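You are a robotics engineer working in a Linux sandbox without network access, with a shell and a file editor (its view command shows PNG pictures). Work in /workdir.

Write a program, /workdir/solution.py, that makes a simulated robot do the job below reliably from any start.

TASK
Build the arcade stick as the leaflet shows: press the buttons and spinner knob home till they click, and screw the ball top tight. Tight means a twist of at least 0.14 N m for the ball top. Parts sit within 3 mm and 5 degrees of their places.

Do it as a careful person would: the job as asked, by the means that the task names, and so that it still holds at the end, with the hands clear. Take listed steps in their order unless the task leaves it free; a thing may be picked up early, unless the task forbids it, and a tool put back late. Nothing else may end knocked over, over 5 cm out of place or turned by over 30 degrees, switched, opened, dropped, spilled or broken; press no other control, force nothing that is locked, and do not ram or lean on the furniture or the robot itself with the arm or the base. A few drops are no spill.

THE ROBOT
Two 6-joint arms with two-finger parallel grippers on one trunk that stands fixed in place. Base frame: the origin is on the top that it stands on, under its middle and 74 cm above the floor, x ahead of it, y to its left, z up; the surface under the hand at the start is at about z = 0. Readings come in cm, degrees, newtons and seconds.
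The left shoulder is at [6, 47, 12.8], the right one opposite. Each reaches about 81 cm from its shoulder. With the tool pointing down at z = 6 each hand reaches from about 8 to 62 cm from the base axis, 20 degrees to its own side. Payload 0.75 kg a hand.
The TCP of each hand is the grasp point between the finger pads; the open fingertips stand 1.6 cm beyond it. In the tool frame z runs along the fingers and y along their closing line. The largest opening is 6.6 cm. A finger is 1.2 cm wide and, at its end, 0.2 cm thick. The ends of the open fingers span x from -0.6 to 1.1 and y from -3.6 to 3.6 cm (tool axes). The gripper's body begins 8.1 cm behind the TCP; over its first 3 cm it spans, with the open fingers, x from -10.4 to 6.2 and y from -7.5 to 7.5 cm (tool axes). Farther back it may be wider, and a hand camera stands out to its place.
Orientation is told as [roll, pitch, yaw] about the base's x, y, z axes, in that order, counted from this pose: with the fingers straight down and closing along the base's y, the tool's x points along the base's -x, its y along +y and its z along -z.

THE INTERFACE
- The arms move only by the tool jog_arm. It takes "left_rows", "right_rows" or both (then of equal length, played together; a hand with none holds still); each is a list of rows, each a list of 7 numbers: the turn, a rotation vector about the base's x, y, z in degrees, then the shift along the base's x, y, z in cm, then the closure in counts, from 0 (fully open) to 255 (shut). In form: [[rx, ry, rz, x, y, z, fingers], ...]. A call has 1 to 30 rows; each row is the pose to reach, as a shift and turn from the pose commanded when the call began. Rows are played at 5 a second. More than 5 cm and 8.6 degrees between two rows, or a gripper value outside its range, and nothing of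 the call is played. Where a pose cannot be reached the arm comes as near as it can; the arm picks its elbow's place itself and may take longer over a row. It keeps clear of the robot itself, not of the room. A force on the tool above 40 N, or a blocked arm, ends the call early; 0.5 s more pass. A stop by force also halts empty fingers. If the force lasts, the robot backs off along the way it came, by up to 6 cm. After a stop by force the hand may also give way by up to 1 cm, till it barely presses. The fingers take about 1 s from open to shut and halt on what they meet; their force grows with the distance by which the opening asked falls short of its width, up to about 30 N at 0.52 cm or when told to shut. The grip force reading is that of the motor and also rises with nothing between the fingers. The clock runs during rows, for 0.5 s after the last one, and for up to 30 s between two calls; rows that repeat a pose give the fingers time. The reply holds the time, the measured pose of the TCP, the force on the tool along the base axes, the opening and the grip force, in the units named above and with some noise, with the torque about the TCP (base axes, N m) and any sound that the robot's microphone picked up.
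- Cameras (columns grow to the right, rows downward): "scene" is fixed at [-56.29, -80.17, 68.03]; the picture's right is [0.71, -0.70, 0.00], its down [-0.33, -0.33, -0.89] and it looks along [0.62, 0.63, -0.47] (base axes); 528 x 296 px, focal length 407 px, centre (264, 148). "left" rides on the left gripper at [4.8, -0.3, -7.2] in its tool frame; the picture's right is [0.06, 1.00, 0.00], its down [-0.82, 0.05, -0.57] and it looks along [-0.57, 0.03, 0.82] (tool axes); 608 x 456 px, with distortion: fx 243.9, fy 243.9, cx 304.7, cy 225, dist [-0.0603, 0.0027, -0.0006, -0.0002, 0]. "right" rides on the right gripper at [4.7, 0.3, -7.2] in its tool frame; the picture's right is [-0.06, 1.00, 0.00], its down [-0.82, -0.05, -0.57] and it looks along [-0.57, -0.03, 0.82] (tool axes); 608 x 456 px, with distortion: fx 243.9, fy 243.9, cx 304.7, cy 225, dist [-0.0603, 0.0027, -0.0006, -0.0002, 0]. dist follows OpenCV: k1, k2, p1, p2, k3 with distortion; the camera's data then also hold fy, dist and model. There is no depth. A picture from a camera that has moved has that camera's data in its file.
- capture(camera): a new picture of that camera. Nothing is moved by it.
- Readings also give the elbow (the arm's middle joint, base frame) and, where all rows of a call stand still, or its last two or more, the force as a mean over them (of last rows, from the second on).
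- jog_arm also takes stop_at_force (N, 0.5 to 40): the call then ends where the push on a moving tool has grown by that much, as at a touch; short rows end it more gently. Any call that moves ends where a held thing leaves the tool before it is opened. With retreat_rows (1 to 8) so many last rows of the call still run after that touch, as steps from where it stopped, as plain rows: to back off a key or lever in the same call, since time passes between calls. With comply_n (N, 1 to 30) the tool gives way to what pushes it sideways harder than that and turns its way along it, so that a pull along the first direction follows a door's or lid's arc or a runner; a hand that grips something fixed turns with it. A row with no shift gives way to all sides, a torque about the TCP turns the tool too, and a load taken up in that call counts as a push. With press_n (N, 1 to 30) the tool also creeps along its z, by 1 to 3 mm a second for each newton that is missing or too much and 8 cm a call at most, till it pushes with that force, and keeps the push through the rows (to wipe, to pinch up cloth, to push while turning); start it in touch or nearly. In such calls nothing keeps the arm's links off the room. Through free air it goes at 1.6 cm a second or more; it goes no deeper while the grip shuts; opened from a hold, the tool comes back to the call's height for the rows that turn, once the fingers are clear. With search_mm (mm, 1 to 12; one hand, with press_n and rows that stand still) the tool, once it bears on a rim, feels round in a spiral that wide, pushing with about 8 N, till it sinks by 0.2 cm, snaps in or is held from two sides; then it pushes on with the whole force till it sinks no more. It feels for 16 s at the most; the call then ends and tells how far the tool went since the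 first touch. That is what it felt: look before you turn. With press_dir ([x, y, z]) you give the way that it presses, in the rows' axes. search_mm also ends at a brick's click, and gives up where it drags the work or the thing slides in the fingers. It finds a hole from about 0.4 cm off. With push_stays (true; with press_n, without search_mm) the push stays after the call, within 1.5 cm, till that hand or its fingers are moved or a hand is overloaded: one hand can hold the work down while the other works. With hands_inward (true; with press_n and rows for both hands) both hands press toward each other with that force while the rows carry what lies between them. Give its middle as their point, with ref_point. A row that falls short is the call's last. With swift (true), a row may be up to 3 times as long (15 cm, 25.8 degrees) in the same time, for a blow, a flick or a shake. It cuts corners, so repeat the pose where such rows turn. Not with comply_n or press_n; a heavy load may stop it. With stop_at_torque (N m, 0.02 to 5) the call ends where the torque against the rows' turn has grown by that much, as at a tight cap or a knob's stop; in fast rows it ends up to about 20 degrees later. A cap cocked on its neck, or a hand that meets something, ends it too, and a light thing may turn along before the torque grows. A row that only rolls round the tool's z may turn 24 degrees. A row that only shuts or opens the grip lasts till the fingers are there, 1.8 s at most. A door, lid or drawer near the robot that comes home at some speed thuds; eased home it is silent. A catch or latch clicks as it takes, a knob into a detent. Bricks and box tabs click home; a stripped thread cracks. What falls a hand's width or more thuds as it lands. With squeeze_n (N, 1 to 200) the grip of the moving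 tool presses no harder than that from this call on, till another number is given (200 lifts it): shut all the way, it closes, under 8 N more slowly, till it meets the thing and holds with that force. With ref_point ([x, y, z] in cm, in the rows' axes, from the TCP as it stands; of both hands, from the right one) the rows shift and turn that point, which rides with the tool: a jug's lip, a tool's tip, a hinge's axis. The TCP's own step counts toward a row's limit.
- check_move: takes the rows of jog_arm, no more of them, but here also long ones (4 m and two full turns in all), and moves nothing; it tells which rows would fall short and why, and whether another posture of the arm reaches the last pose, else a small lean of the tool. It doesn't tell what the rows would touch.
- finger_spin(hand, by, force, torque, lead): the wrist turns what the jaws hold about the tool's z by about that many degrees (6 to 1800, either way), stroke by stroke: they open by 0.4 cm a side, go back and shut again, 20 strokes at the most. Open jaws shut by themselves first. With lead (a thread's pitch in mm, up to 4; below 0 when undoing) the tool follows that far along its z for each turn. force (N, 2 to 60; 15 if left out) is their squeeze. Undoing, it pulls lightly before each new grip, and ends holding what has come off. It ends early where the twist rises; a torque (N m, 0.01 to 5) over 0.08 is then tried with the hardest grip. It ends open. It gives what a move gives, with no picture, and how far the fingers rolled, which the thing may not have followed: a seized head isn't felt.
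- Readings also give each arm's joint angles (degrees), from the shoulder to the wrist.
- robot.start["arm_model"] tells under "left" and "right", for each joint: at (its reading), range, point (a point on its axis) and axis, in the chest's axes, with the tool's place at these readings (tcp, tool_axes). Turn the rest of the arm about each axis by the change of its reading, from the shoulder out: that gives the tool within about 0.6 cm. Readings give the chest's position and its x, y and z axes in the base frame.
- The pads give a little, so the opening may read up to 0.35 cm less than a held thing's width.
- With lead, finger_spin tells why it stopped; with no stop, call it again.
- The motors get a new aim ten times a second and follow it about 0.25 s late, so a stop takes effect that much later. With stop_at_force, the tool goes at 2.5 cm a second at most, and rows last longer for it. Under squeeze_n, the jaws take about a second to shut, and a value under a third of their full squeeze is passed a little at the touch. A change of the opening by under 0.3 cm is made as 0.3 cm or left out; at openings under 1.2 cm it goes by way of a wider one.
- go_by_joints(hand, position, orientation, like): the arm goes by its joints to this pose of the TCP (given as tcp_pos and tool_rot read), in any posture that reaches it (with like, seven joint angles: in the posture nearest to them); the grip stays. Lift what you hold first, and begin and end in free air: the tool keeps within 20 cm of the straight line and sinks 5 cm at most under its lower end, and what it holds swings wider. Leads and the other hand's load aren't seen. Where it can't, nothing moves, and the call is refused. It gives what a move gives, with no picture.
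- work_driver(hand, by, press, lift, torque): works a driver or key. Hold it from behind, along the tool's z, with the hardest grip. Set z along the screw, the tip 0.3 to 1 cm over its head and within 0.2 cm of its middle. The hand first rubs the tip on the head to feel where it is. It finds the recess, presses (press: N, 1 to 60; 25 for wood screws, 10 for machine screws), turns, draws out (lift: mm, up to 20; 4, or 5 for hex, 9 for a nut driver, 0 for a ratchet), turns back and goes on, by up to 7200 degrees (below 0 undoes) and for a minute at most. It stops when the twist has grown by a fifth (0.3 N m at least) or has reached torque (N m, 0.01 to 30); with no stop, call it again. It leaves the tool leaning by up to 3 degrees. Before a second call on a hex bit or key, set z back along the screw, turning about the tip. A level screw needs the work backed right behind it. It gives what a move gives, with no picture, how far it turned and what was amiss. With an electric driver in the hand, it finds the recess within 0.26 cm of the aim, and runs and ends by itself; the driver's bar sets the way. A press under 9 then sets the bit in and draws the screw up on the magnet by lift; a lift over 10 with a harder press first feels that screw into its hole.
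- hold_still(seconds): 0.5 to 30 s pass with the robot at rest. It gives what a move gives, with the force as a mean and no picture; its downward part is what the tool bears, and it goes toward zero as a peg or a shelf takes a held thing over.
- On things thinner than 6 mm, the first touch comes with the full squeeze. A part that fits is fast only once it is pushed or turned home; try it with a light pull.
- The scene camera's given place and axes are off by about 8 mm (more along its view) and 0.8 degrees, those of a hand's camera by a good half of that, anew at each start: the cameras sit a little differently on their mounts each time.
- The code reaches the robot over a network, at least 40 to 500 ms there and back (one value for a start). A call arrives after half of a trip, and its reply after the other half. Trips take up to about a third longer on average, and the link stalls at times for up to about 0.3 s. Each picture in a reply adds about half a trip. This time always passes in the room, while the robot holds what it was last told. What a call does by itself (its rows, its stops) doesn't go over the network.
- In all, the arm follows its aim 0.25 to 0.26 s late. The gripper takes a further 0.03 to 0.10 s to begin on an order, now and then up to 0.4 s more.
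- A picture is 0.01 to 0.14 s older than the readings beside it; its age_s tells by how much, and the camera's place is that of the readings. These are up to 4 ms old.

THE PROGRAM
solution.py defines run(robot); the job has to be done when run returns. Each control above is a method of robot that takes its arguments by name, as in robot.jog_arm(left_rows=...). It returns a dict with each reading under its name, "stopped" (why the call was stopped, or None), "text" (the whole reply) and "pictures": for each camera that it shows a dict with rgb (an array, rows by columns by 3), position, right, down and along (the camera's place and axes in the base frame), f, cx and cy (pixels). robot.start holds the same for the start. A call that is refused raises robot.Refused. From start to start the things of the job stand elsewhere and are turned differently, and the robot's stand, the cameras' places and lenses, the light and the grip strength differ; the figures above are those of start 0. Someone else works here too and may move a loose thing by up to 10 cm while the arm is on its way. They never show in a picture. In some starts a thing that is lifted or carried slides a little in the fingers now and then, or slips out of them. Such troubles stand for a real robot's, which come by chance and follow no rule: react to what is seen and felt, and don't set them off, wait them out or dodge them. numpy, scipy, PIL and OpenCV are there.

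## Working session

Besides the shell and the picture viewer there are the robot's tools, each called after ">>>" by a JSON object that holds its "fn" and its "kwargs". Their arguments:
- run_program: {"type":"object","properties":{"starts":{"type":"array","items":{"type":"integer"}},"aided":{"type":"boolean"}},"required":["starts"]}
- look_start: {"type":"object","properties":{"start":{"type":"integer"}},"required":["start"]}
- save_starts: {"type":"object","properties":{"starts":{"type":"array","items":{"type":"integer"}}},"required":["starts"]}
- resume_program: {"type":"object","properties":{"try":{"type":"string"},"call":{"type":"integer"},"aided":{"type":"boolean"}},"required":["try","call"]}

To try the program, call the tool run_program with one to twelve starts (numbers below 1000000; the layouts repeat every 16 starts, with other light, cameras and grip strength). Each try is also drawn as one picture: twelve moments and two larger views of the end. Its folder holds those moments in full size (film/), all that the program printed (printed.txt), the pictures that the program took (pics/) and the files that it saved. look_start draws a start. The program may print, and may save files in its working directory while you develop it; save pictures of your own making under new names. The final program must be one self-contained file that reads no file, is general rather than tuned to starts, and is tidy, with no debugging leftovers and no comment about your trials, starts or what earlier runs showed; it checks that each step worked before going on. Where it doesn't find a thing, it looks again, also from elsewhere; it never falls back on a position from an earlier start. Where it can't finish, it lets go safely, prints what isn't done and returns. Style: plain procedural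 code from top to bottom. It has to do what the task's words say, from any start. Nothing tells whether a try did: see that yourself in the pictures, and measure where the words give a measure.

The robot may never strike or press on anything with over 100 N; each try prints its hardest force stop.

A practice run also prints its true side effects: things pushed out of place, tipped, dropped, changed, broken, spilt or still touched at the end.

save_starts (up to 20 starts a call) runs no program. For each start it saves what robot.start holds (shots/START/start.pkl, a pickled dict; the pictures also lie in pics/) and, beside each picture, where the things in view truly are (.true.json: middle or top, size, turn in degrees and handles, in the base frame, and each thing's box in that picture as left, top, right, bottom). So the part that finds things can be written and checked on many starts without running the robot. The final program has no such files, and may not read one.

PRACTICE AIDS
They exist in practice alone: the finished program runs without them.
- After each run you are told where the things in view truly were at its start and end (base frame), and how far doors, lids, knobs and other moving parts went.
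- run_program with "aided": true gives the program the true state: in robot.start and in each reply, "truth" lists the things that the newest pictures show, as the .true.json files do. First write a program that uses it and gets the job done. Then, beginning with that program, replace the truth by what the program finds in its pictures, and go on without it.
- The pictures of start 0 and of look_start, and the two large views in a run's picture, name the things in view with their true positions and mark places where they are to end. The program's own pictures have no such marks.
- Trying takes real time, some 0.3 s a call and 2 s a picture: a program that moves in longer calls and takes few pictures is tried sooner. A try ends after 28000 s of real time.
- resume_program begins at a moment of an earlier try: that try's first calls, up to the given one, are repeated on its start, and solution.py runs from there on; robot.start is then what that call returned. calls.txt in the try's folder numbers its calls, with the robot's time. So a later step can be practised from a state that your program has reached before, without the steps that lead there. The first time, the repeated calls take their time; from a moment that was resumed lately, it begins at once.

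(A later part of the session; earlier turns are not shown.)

View /workdir/pics/scenes0.png

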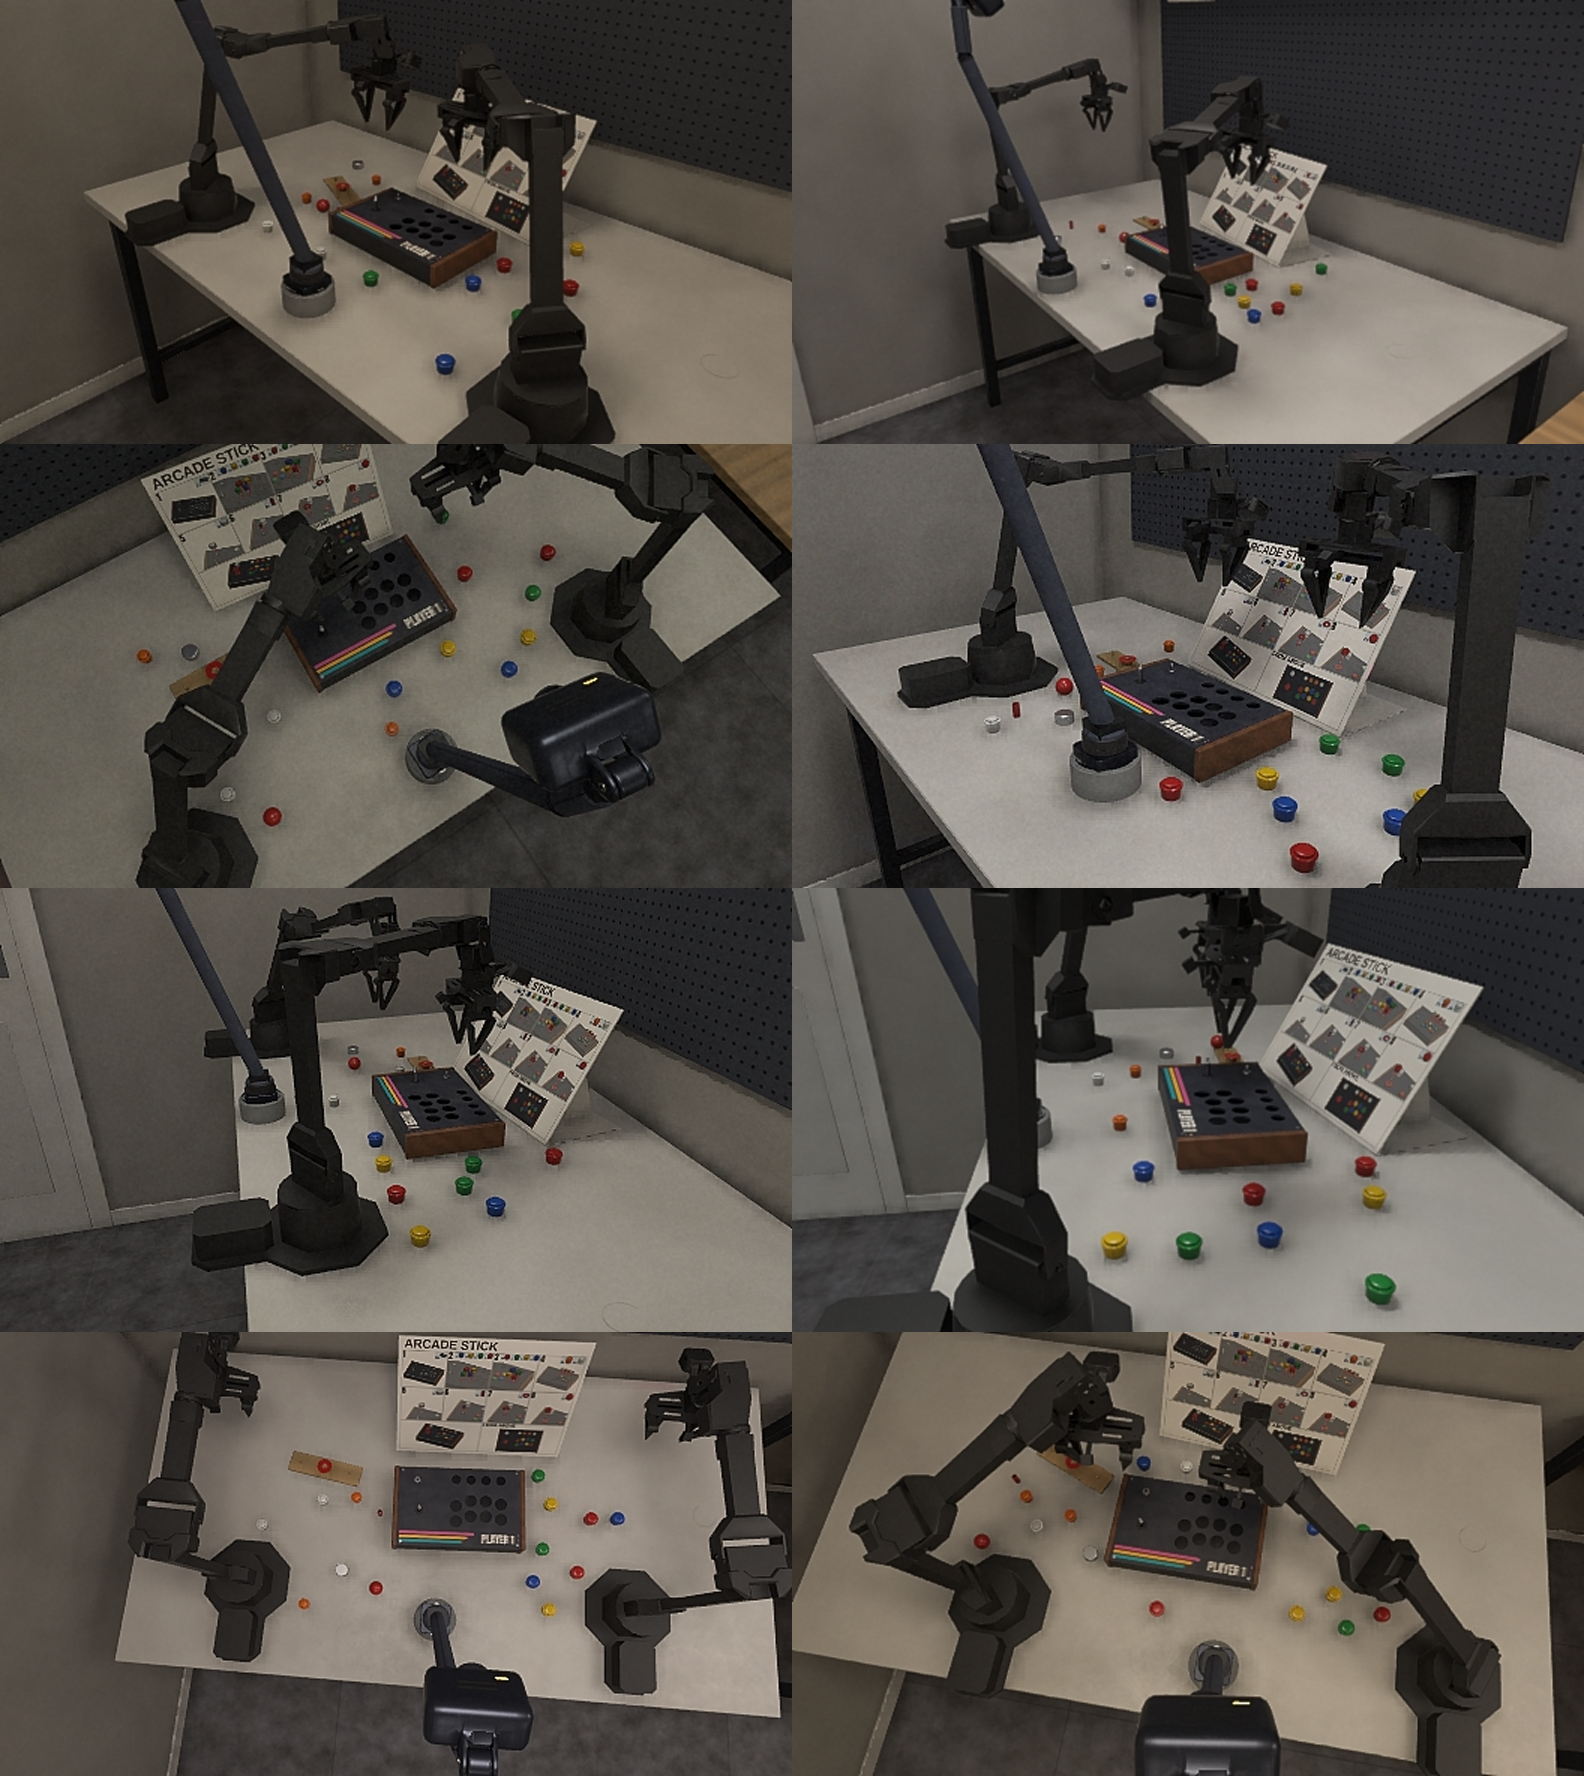

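View /workdir/pics/hands0.png

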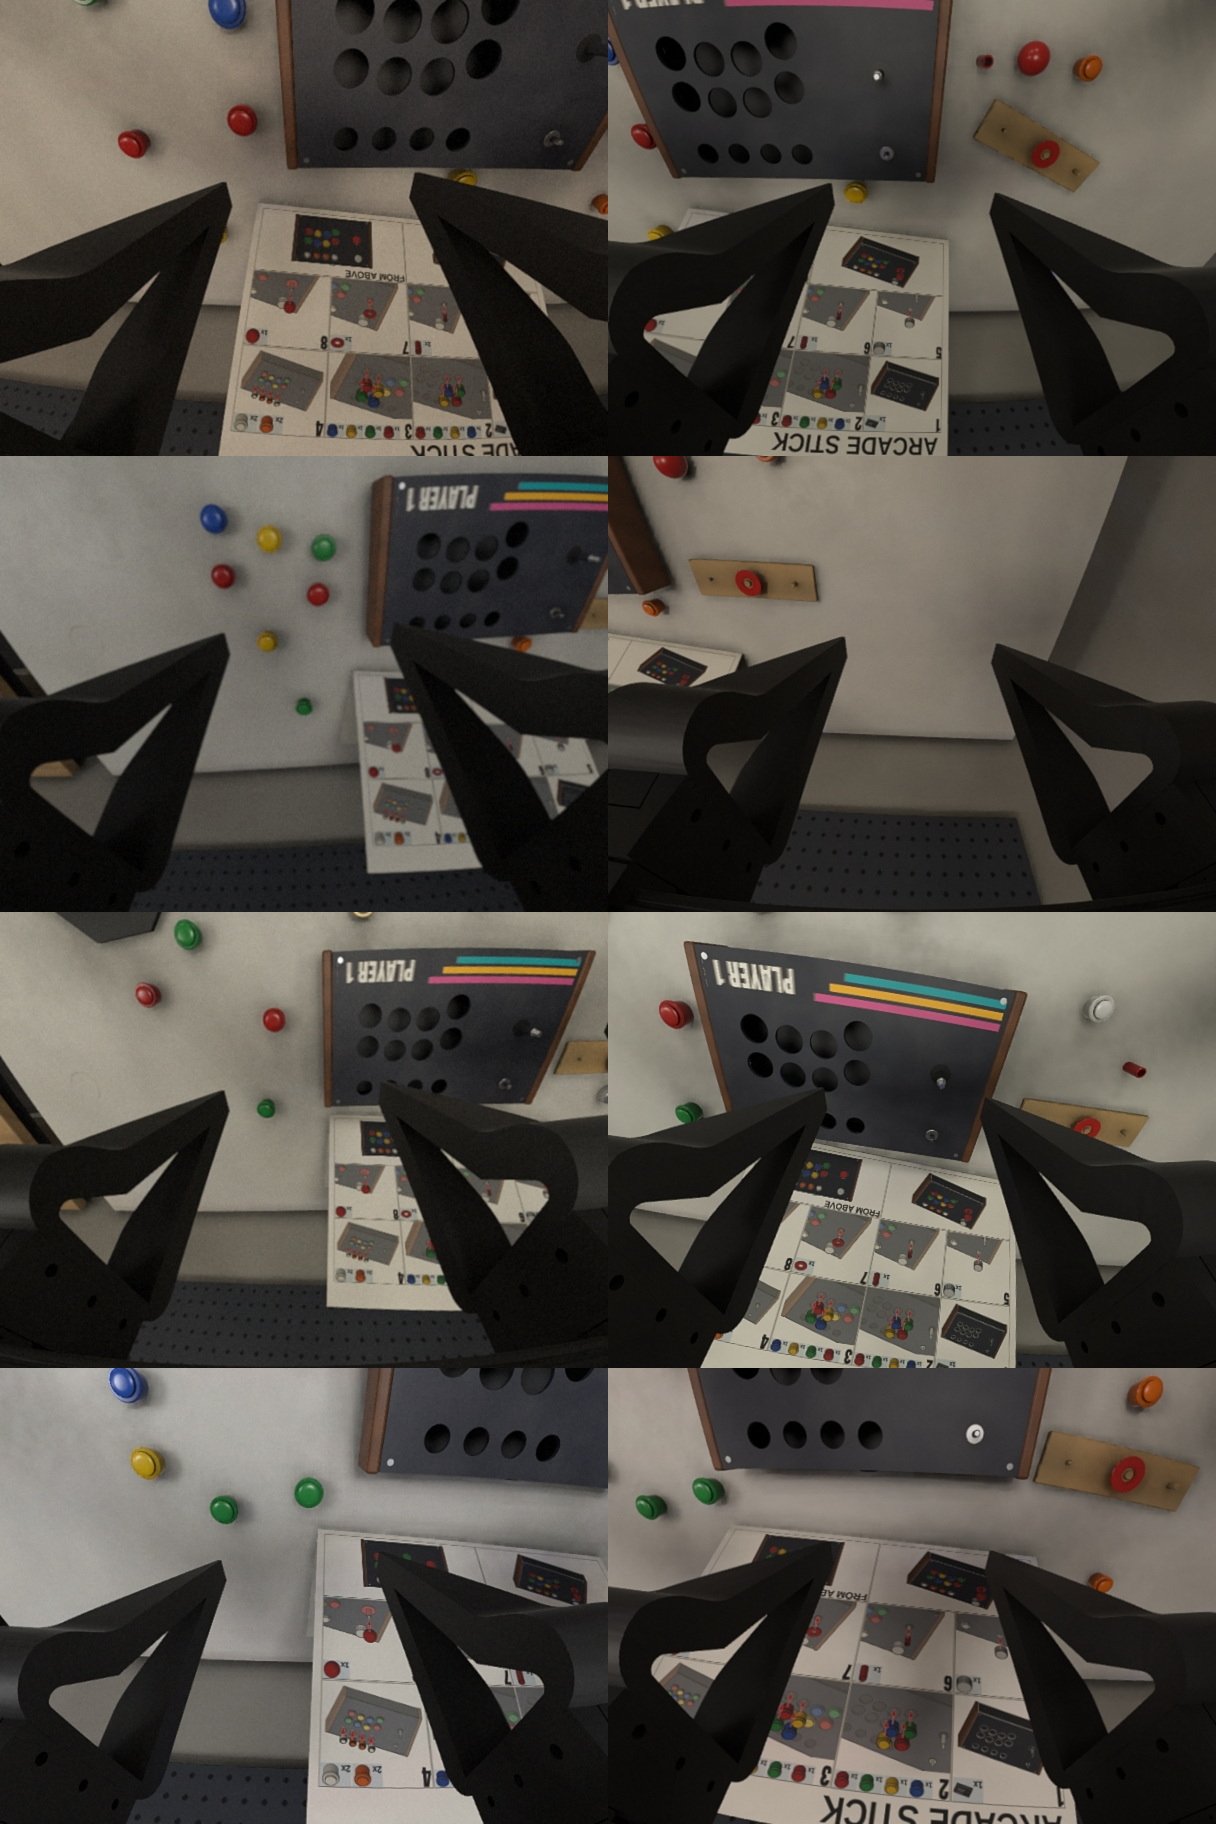

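```bash
cd /workdir; python3 - <<'E'
import json,pickle
import numpy as np
for s in range(16):
    th={}
    for c in ('scene','left','right'):
        for t in json.load(open(f'/workdir/shots/{s}/pics/000_{c}.true.json'))['things']:
            k=(t['name'],tuple(t['centre']))
            th[k]=t
    d=pickle.load(open(f'/workdir/shots/{s}/start.pkl','rb'))
    print(s,d['left_tcp_pos'],d['right_tcp_pos'],d['arm_model']['left']['point'][1],d['arm_model']['right']['point'][1],d['chest position'],d['pictures']['scene']['position'], d['pictures']['scene']['f'],d['pictures']['left']['f'],d['pictures']['left']['rgb'].shape)
    names={}
    for k,t in th.items(): names.setdefault(t['name'],[]).append(t)
    for n,ts in names.items():
        print('   ',n,ts[0]['size'],' '.join(f"({t['centre'][0]:.0f},{t['centre'][1]:.0f})" for t in ts), ts[0]['yaw'] if 'case' in n else '', ts[0]['foot_top_z'], [t['tilt'] for t in ts if t['tilt']])
E
```

```text
0 [32.22, 14.41, 25.65] [33.23, -11.64, 23.39] [6.0, 47.0, 0.0] [6.0, -47.0, 0.0] [0.01, 0.0, 12.79] [-56.29 -80.17  68.03] 406.6 243.9 (456, 608, 3)
    arcade stick case [32.4, 20.4, 9.1] (30,2) -90.0 [0.0, 9.1] []
    shaft sleeve [1.3, 1.3, 2.6] (27,23)  [0.0, 2.6] []
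    dust washer [3.8, 3.8, 0.2] (37,33)  [2.0, 2.2] []
    large arcade button [3.3, 3.3, 2.5] (36,-19) (13,-3) (52,-26) (26,-19) (4,-31) (44,8) (23,-32) (38,-33)  [0.0, 2.5] []
    small arcade button [2.7, 2.7, 2.5] (11,30) (27,35) (47,31) (12,11)  [0.0, 2.5] []
    spinner knob [3.2, 3.2, 1.8] (51,43)  [0.0, 1.8] []
1 [39.67, 47.12, 29.93] [32.87, -33.34, 30.35] [6.0, 47.0, 0.0] [6.0, -47.0, 0.0] [-0.01, -0.01, 12.8] [ -56.82 -133.6    65.4 ] 406.6 243.9 (456, 608, 3)
    arcade stick case [32.4, 20.4, 9.1] (35,-8) -90.0 [0.0, 9.1] []
    dust washer [3.8, 3.8, 0.2] (44,22)  [2.0, 2.2] []
    large arcade button [3.3, 3.3, 2.5] (38,-32) (32,-30) (30,-38) (27,-44) (13,-23) (44,-40) (59,-36) (34,-45)  [0.0, 2.5] []
    small arcade button [2.7, 2.7, 2.5] (18,-5) (48,4) (29,29) (15,3)  [0.0, 2.5] []
    ball top [3.5, 3.5, 3.3] (30,16)  [0.0, 3.3] []
    peg board [19.0, 5.4, 2.4] (44,22)  [0.0, 2.4] []
2 [28.62, 3.11, 23.35] [28.21, -21.3, 32.06] [6.0, 47.0, 0.0] [6.0, -47.0, 0.0] [-0.0, 0.02, 12.79] [-12.57  16.86 112.25] 384.1 243.9 (456, 608, 3)
    arcade stick case [32.4, 20.4, 9.1] (32,-5) -92.0 [0.0, 9.1] []
    shaft sleeve [1.3, 1.3, 2.6] (29,30)  [0.0, 2.6] []
    dust washer [3.8, 3.8, 0.2] (38,27)  [2.0, 2.2] []
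    large arcade button [3.3, 3.3, 2.5] (29,-28) (44,-32) (17,-15) (15,-1) (6,-23) (10,-31) (18,-38) (24,-46)  [0.0, 2.5] []
    small arcade button [2.7, 2.7, 2.5] (23,22) (9,3) (48,38) (15,36)  [0.0, 2.5] []
    spinner knob [3.2, 3.2, 1.8] (44,30)  [0.0, 1.8] []
3 [32.81, 12.91, 23.43] [31.86, -15.08, 23.44] [6.0, 47.0, 0.0] [6.0, -47.0, 0.0] [0.0, -0.01, 12.79] [-40.18 -63.98  45.27] 394.3 243.9 (456, 608, 3)
    arcade stick case [32.4, 20.4, 9.1] (20,7) -90.0 [0.0, 9.1] []
    shaft sleeve [1.3, 1.3, 2.6] (-0,28)  [0.0, 2.6] []
    dust washer [3.8, 3.8, 0.2] (29,35)  [2.0, 2.2] []
    large arcade button [3.3, 3.3, 2.5] (8,-30) (35,-25) (30,-33) (14,-22) (22,-33) (17,-15) (33,-15) (5,-8)  [0.0, 2.5] []
    small arcade button [2.7, 2.7, 2.5] (-6,26) (21,35) (43,38) (22,48)  [0.0, 2.5] []
    spinner knob [3.2, 3.2, 1.8] (5,21)  [0.0, 1.8] []
4 [28.65, 3.1, 23.35] [36.92, -29.7, 23.57] [6.0, 47.0, 0.0] [6.0, -47.0, 0.0] [-0.01, -0.0, 12.78] [  -2.38 -128.88   58.88] 406.6 243.9 (456, 608, 3)
    arcade stick case [32.4, 20.4, 9.1] (36,-13) -91.0 [0.0, 9.1] []
    shaft sleeve [1.3, 1.3, 2.6] (38,7)  [0.0, 2.6] []
    dust washer [3.8, 3.8, 0.2] (43,15)  [2.0, 2.2] []
    large arcade button [3.3, 3.3, 2.5] (20,-42) (32,-42) (20,-31) (21,-21) (35,-50) (21,-54) (37,-36) (52,-37)  [0.0, 2.5] []
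    small arcade button [2.7, 2.7, 2.5] (36,15) (40,28) (16,0)  [0.0, 2.5] []
    spinner knob [3.2, 3.2, 1.8] (28,35)  [0.0, 1.8] []
    ball top [3.5, 3.5, 3.3] (26,22)  [0.0, 3.3] []
5 [33.69, 10.15, 23.42] [30.78, -17.33, 23.55] [6.0, 47.0, 0.0] [6.0, -47.0, 0.0] [-0.0, -0.01, 12.79] [ 14.37 -92.48  46.46] 396.0 243.9 (456, 608, 3)
    arcade stick case [32.4, 20.4, 9.1] (35,2) -90.0 [0.0, 9.1] []
    shaft sleeve [1.3, 1.3, 2.6] (35,31)  [0.0, 2.6] []
    dust washer [3.8, 3.8, 0.2] (43,32)  [2.0, 2.2] []
    large arcade button [3.3, 3.3, 2.5] (34,-23) (44,-44) (51,-26) (34,-33) (20,-15) (15,-32) (24,-34) (53,-18)  [0.0, 2.5] []
    small arcade button [2.7, 2.7, 2.5] (13,23) (21,27) (16,2) (36,24)  [0.0, 2.5] []
    spinner knob [3.2, 3.2, 1.8] (29,38)  [0.0, 1.8] []
6 [39.64, 46.97, 25.19] [40.45, -43.13, 25.67] [6.0, 47.0, 0.0] [6.0, -47.0, 0.0] [0.03, 0.01, 12.8] [ -5.57   7.81 117.57] 312.6 243.9 (456, 608, 3)
    arcade stick case [32.4, 20.4, 9.1] (28,-4) -88.0 [0.0, 9.1] []
    dust washer [3.8, 3.8, 0.2] (37,31)  [2.0, 2.2] []
    large arcade button [3.3, 3.3, 2.5] (28,-38) (39,-24) (5,-28) (29,-44) (11,-24) (31,-28) (20,-26) (14,-34)  [0.0, 2.5] []
    small arcade button [2.7, 2.7, 2.5] (20,45) (1,32) (29,22) (28,30)  [0.0, 2.5] []
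    spinner knob [3.2, 3.2, 1.8] (10,24)  [0.0, 1.8] []
    ball top [3.5, 3.5, 3.3] (7,15)  [0.0, 3.3] []
7 [26.86, 23.0, 33.08] [28.84, -0.28, 23.35] [6.0, 47.0, 0.0] [6.0, -47.0, 0.0] [0.01, -0.0, 12.8] [ -9.66   1.   107.91] 344.1 243.9 (456, 608, 3)
    arcade stick case [32.4, 20.4, 9.1] (28,10) -90.0 [0.0, 9.1] []
    shaft sleeve [1.3, 1.3, 2.6] (34,51)  [0.0, 2.6] []
    dust washer [3.8, 3.8, 0.2] (40,39)  [2.0, 2.2] []
    large arcade button [3.3, 3.3, 2.5] (10,14) (12,-26) (14,-16) (33,-17) (43,23) (19,-23) (34,-28) (16,-33)  [0.0, 2.5] []
    small arcade button [2.7, 2.7, 2.5] (24,43) (28,36) (30,48) (43,13)  [0.0, 2.5] []
    spinner knob [3.2, 3.2, 1.8] (20,30)  [0.0, 1.8] []
8 [33.09, 12.1, 23.41] [30.27, -18.08, 25.64] [6.0, 47.0, 0.0] [6.0, -47.0, 0.0] [0.01, 0.01, 12.81] [ 10.16 -86.95  54.03] 406.6 243.9 (456, 608, 3)
    arcade stick case [32.4, 20.4, 9.1] (39,9) -90.0 [0.0, 9.1] []
    shaft sleeve [1.3, 1.3, 2.6] (21,42)  [0.0, 2.6] []
    dust washer [3.8, 3.8, 0.2] (43,37)  [2.0, 2.2] []
    large arcade button [3.3, 3.3, 2.5] (38,-18) (49,-40) (17,-10) (22,-26) (11,8) (25,-17) (40,-30) (51,-23)  [0.0, 2.5] []
    small arcade button [2.7, 2.7, 2.5] (32,41) (23,16) (24,26) (46,52)  [0.0, 2.5] []
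    spinner knob [3.2, 3.2, 1.8] (36,32)  [0.0, 1.8] []
9 [27.82, 7.54, 27.89] [31.12, -16.61, 26.6] [6.0, 47.0, 0.0] [6.0, -47.0, 0.0] [0.01, 0.0, 12.8] [  6.03 -87.69  55.74] 406.6 243.9 (456, 608, 3)
    arcade stick case [32.4, 20.4, 9.1] (28,3) -165.0 [0.0, 9.1] []
    shaft sleeve [1.3, 1.3, 2.6] (36,45)  [0.0, 2.6] []
    dust washer [3.8, 3.8, 0.2] (43,30)  [2.0, 2.2] []
    large arcade button [3.3, 3.3, 2.5] (52,-38) (26,-15) (13,-26) (33,-23) (52,-20) (48,-27) (17,-37) (27,-28)  [0.0, 2.5] []
    small arcade button [2.7, 2.7, 2.5] (24,37) (21,20) (22,29) (34,21)  [0.0, 2.5] []
    spinner knob [3.2, 3.2, 1.8] (17,39)  [0.0, 1.8] []
10 [32.75, 12.97, 23.56] [31.27, -16.33, 26.79] [6.0, 47.0, 0.0] [6.0, -47.0, 0.0] [-0.01, -0.01, 12.81] [  2.07 -82.96  48.89] 399.2 243.9 (456, 608, 3)
    arcade stick case [32.4, 20.4, 9.1] (24,1) 108.0 [0.0, 9.1] []
    shaft sleeve [1.3, 1.3, 2.6] (43,26)  [0.0, 2.6] []
    dust washer [3.8, 3.8, 0.2] (43,42)  [2.0, 2.2] []
    large arcade button [3.3, 3.3, 2.5] (22,-39) (28,-24) (55,-31) (46,-21) (45,11) (43,-6) (36,-24) (17,-23)  [0.0, 2.5] []
    small arcade button [2.7, 2.7, 2.5] (32,29) (18,30) (58,33) (46,21)  [0.0, 2.5] []
    spinner knob [3.2, 3.2, 1.8] (27,51)  [0.0, 1.8] []
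11 [28.14, 6.43, 27.64] [36.31, -30.21, 27.69] [6.0, 47.0, 0.0] [6.0, -47.0, 0.0] [-0.01, 0.0, 12.81] [ -12.54 -124.73   68.19] 406.6 243.9 (456, 608, 3)
    arcade stick case [32.4, 20.4, 9.1] (30,-3) -90.0 [0.0, 9.1] []
    dust washer [3.8, 3.8, 0.2] (32,29)  [2.0, 2.2] []
    large arcade button [3.3, 3.3, 2.5] (47,-35) (34,-51) (26,-47) (20,-38) (28,-28) (38,-28)  [0.0, 2.5] []
    small arcade button [2.7, 2.7, 2.5] (18,31) (14,6) (14,13) (7,12)  [0.0, 2.5] []
    spinner knob [3.2, 3.2, 1.8] (38,42)  [0.0, 1.8] []
    ball top [3.5, 3.5, 3.3] (8,24)  [0.0, 3.3] []
    leaflet [42.0, 19.3, 26.5] (56,6)  [0.0, 26.5] []
    peg board [19.0, 5.4, 2.4] (32,29)  [0.0, 2.4] []
12 [37.07, 27.22, 23.69] [34.5, -7.12, 23.49] [6.0, 47.0, 0.0] [6.0, -47.0, 0.0] [-0.0, 0.0, 12.79] [ -30.37 -108.06   44.63] 406.6 243.9 (456, 608, 3)
    arcade stick case [32.4, 20.4, 9.1] (34,12) -92.0 [0.0, 9.1] []
    shaft sleeve [1.3, 1.3, 2.6] (31,46)  [0.0, 2.6] []
    large arcade button [3.3, 3.3, 2.5] (32,-32) (36,-13) (11,4) (27,-23) (43,-18) (25,-36) (10,-16) (47,-27)  [0.0, 2.5] []
    small arcade button [2.7, 2.7, 2.5] (41,52) (21,52) (26,58) (12,24)  [0.0, 2.5] []
    spinner knob [3.2, 3.2, 1.8] (36,40)  [0.0, 1.8] []
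    ball top [3.5, 3.5, 3.3] (30,36)  [0.0, 3.3] []
13 [33.74, 10.34, 25.91] [28.2, -21.25, 29.88] [6.0, 47.0, 0.0] [6.0, -47.0, 0.0] [0.01, -0.01, 12.8] [ 12.65 -90.34  52.84] 349.5 243.9 (456, 608, 3)
    arcade stick case [32.4, 20.4, 9.1] (26,-6) -4.0 [0.0, 9.1] []
    shaft sleeve [1.3, 1.3, 2.6] (22,26)  [0.0, 2.6] []
    dust washer [3.8, 3.8, 0.2] (42,32)  [2.0, 2.2] []
    large arcade button [3.3, 3.3, 2.5] (41,-47) (23,-32) (51,-39) (29,-22) (40,-23) (32,-47) (50,-21) (30,-29)  [0.0, 2.5] []
    small arcade button [2.7, 2.7, 2.5] (23,39) (35,13) (42,17) (48,5)  [0.0, 2.5] []
    spinner knob [3.2, 3.2, 1.8] (37,46)  [0.0, 1.8] []
14 [29.01, 30.18, 30.25] [39.58, -46.94, 20.37] [6.0, 47.0, 0.0] [6.0, -47.0, 0.0] [0.0, 0.02, 12.8] [-79.03  91.26  62.11] 406.6 243.9 (456, 608, 3)
    arcade stick case [32.4, 20.4, 9.1] (34,17) -89.0 [0.0, 9.1] []
    shaft sleeve [1.3, 1.3, 2.6] (38,60)  [0.0, 2.6] []
    dust washer [3.8, 3.8, 0.2] (37,46)  [2.0, 2.2] []
    large arcade button [3.3, 3.3, 2.5] (38,-7) (42,-14) (12,12) (33,-15) (17,-25) (48,-3) (14,-6) (8,6)  [0.0, 2.5] []
    small arcade button [2.7, 2.7, 2.5] (18,55) (45,58) (46,40) (53,48)  [0.0, 2.5] []
    spinner knob [3.2, 3.2, 1.8] (20,43)  [0.0, 1.8] []
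15 [32.91, 12.55, 23.46] [33.16, -11.9, 23.44] [6.0, 47.0, 0.0] [6.0, -47.0, 0.0] [-0.0, 0.0, 12.79] [ 17.89 -85.81  53.44] 363.7 243.9 (456, 608, 3)
    arcade stick case [32.4, 20.4, 9.1] (35,7) -90.0 [0.0, 9.1] []
    shaft sleeve [1.3, 1.3, 2.6] (28,39)  [0.0, 2.6] []
    dust washer [3.8, 3.8, 0.2] (42,39)  [2.0, 2.2] []
    large arcade button [3.3, 3.3, 2.5] (61,-22) (30,-18) (41,-39) (14,-35) (48,-7) (17,13) (23,-25) (37,-20)  [0.0, 2.5] []
    small arcade button [2.7, 2.7, 2.5] (26,34) (57,37) (27,29) (20,27)  [0.0, 2.5] []
    spinner knob [3.2, 3.2, 1.8] (12,27)  [0.0, 1.8] []
```

View /workdir/pics/scenes1.png

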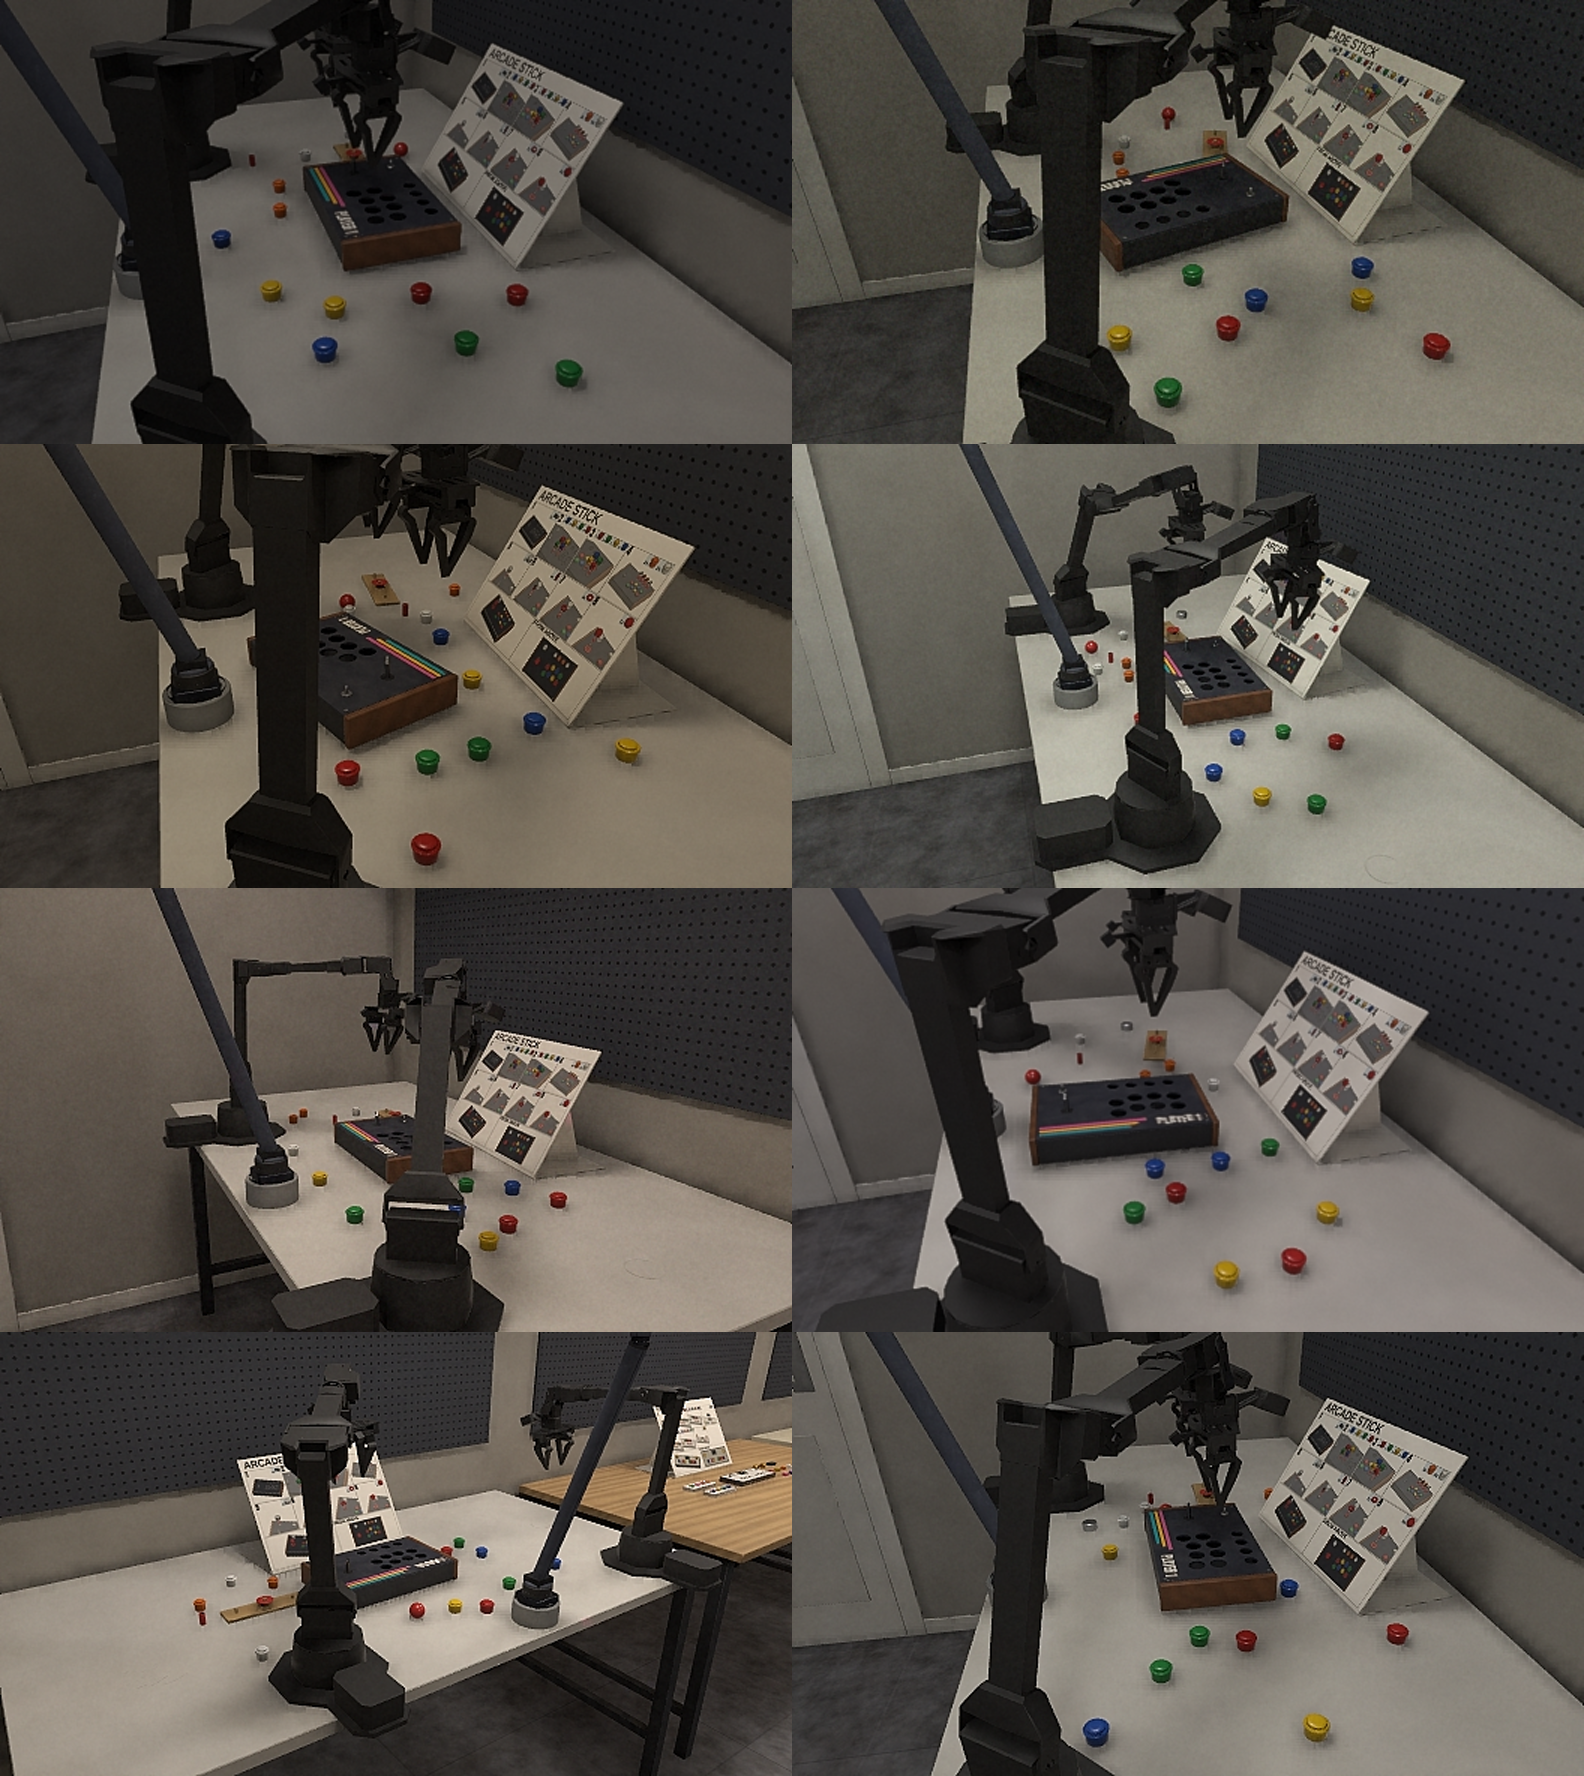

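View /workdir/pics/hands2.png

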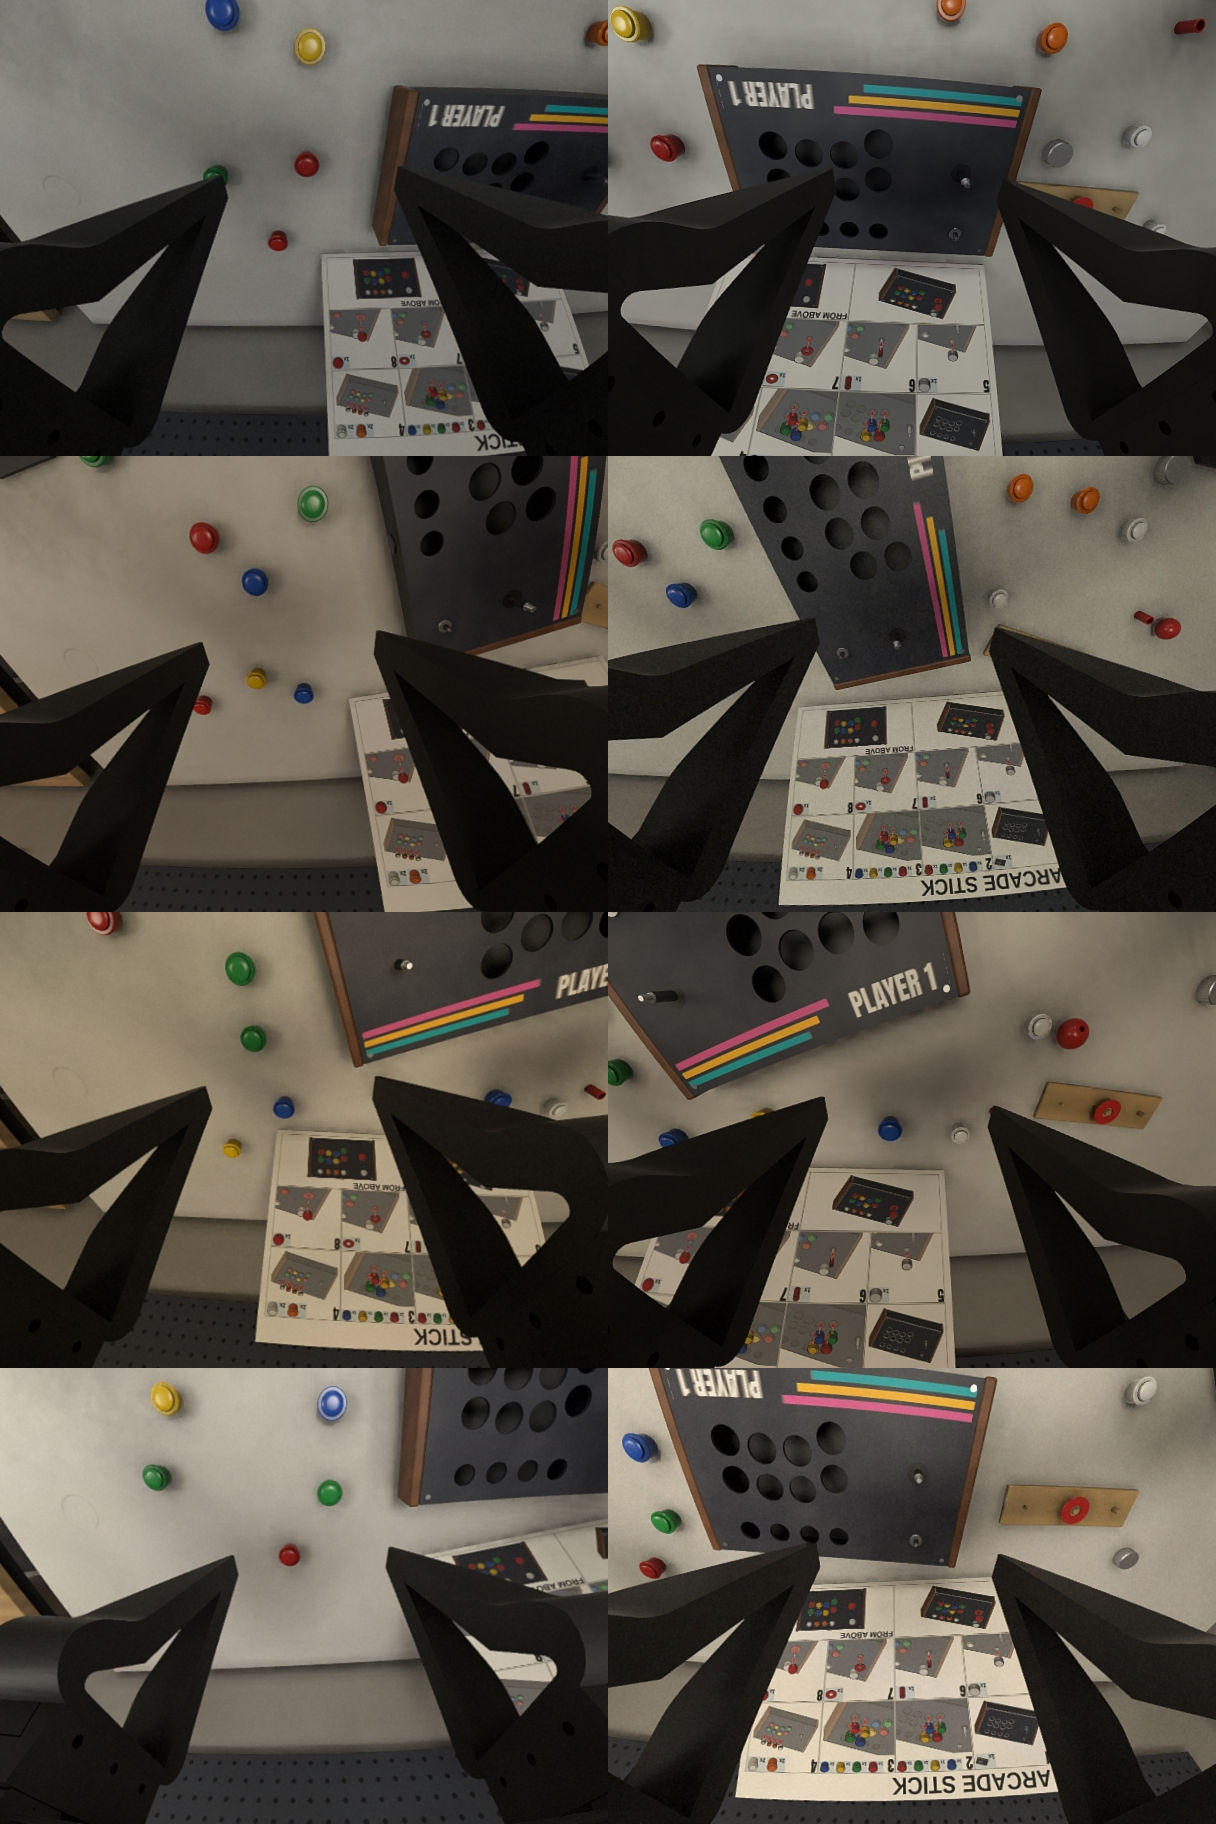

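>>> {"fn": "look_start", "kwargs": {"start": 6}}

```text
time_s: 0.0
left_tcp_pos: [39.64, 46.97, 25.19]
left_tool_rot: [0.1, 0.7, 0.1]
left_contact_force: [0.6, 1.0, 0.2]
left_moment: [-0.01, 0.0, 0.03]
left_opening: 6.6
left_gripper_force: 0.0
left_joint angles: [0.1, -3.8, 0.0, 89.9, -0.1, 94.6, 0.1]
left_elbow: [10.0, 47.0, 43.1]
right_tcp_pos: [40.45, -43.13, 25.67]
right_tool_rot: [0.0, 0.8, 0.0]
right_contact_force: [0.6, -0.4, 0.1]
right_moment: [0.02, -0.01, -0.02]
right_opening: 6.6
right_gripper_force: 0.0
right_joint angles: [6.3, -1.7, 0.0, 86.6, 0.1, 95.9, 6.3]
right_elbow: [11.01, -46.41, 42.98]
chest position: [0.03, 0.01, 12.8]
chest axes: [[1.0, 0.0, 0.0], [0.0, 1.0, 0.0], [0.0, 0.0, 1.0]]
pictures: runs/002_start6/pics/000_scene.png, runs/002_start6/pics/000_right.png, runs/002_start6/pics/000_left.png
```

```bash
cd /workdir; python3 -c "
import cv2,numpy as np
a=cv2.imread('shots/9/pics/000_left.png')[220:456,150:470][::-1,::-1]
b=cv2.imread('shots/11/pics/000_left.png')[190:456,110:470][::-1,::-1]
a=cv2.resize(a,None,fx=4,fy=4,interpolation=cv2.INTER_CUBIC)
b=cv2.resize(b,None,fx=4,fy=4,interpolation=cv2.INTER_CUBIC)
cv2.imwrite('pics/a.png',b)
"
```

```text
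(no output)
```

View /workdir/pics/a.png

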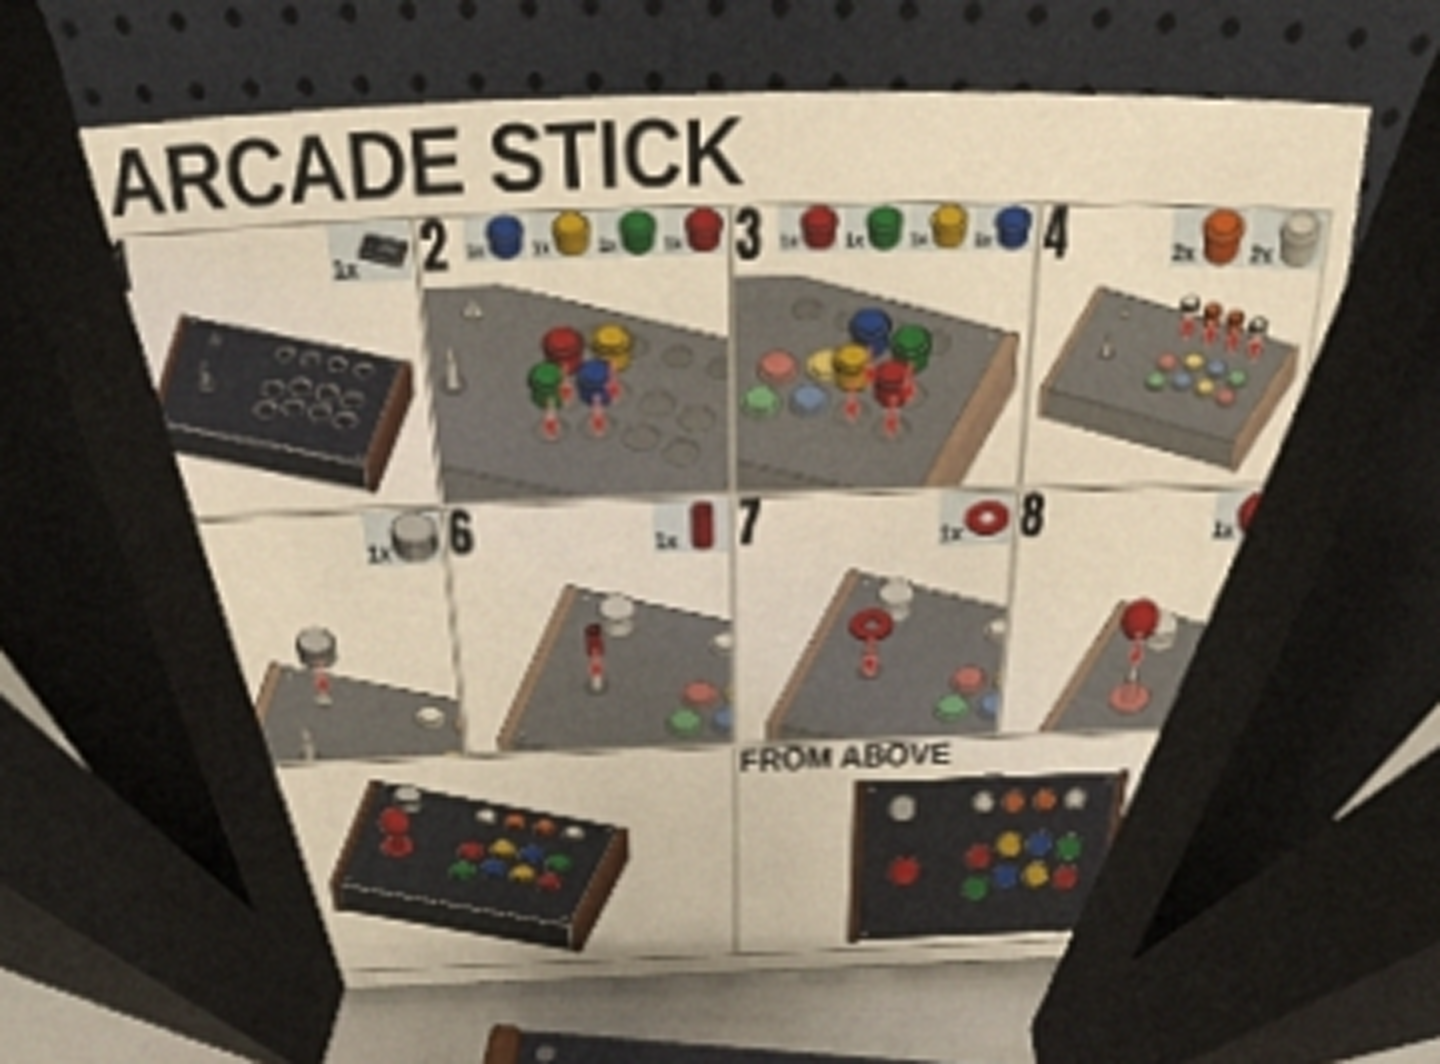

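```bash
cd /workdir; python3 -c "
import cv2,numpy as np
rows=[]
for r in range(4):
  ims=[]
  for c in range(4):
    s=r*4+c
    i=cv2.imread(f'shots/{s}/pics/000_right.png')[::-1,::-1][0:330,60:500].copy()
    i=np.clip(i*1.5,0,255).astype(np.uint8)
    cv2.putText(i,str(s),(5,20),0,0.7,(0,255,255),2)
    ims.append(i)
  rows.append(np.hstack(ims))
cv2.imwrite('pics/a.png',np.vstack(rows))
"
```

```text
(no output)
```

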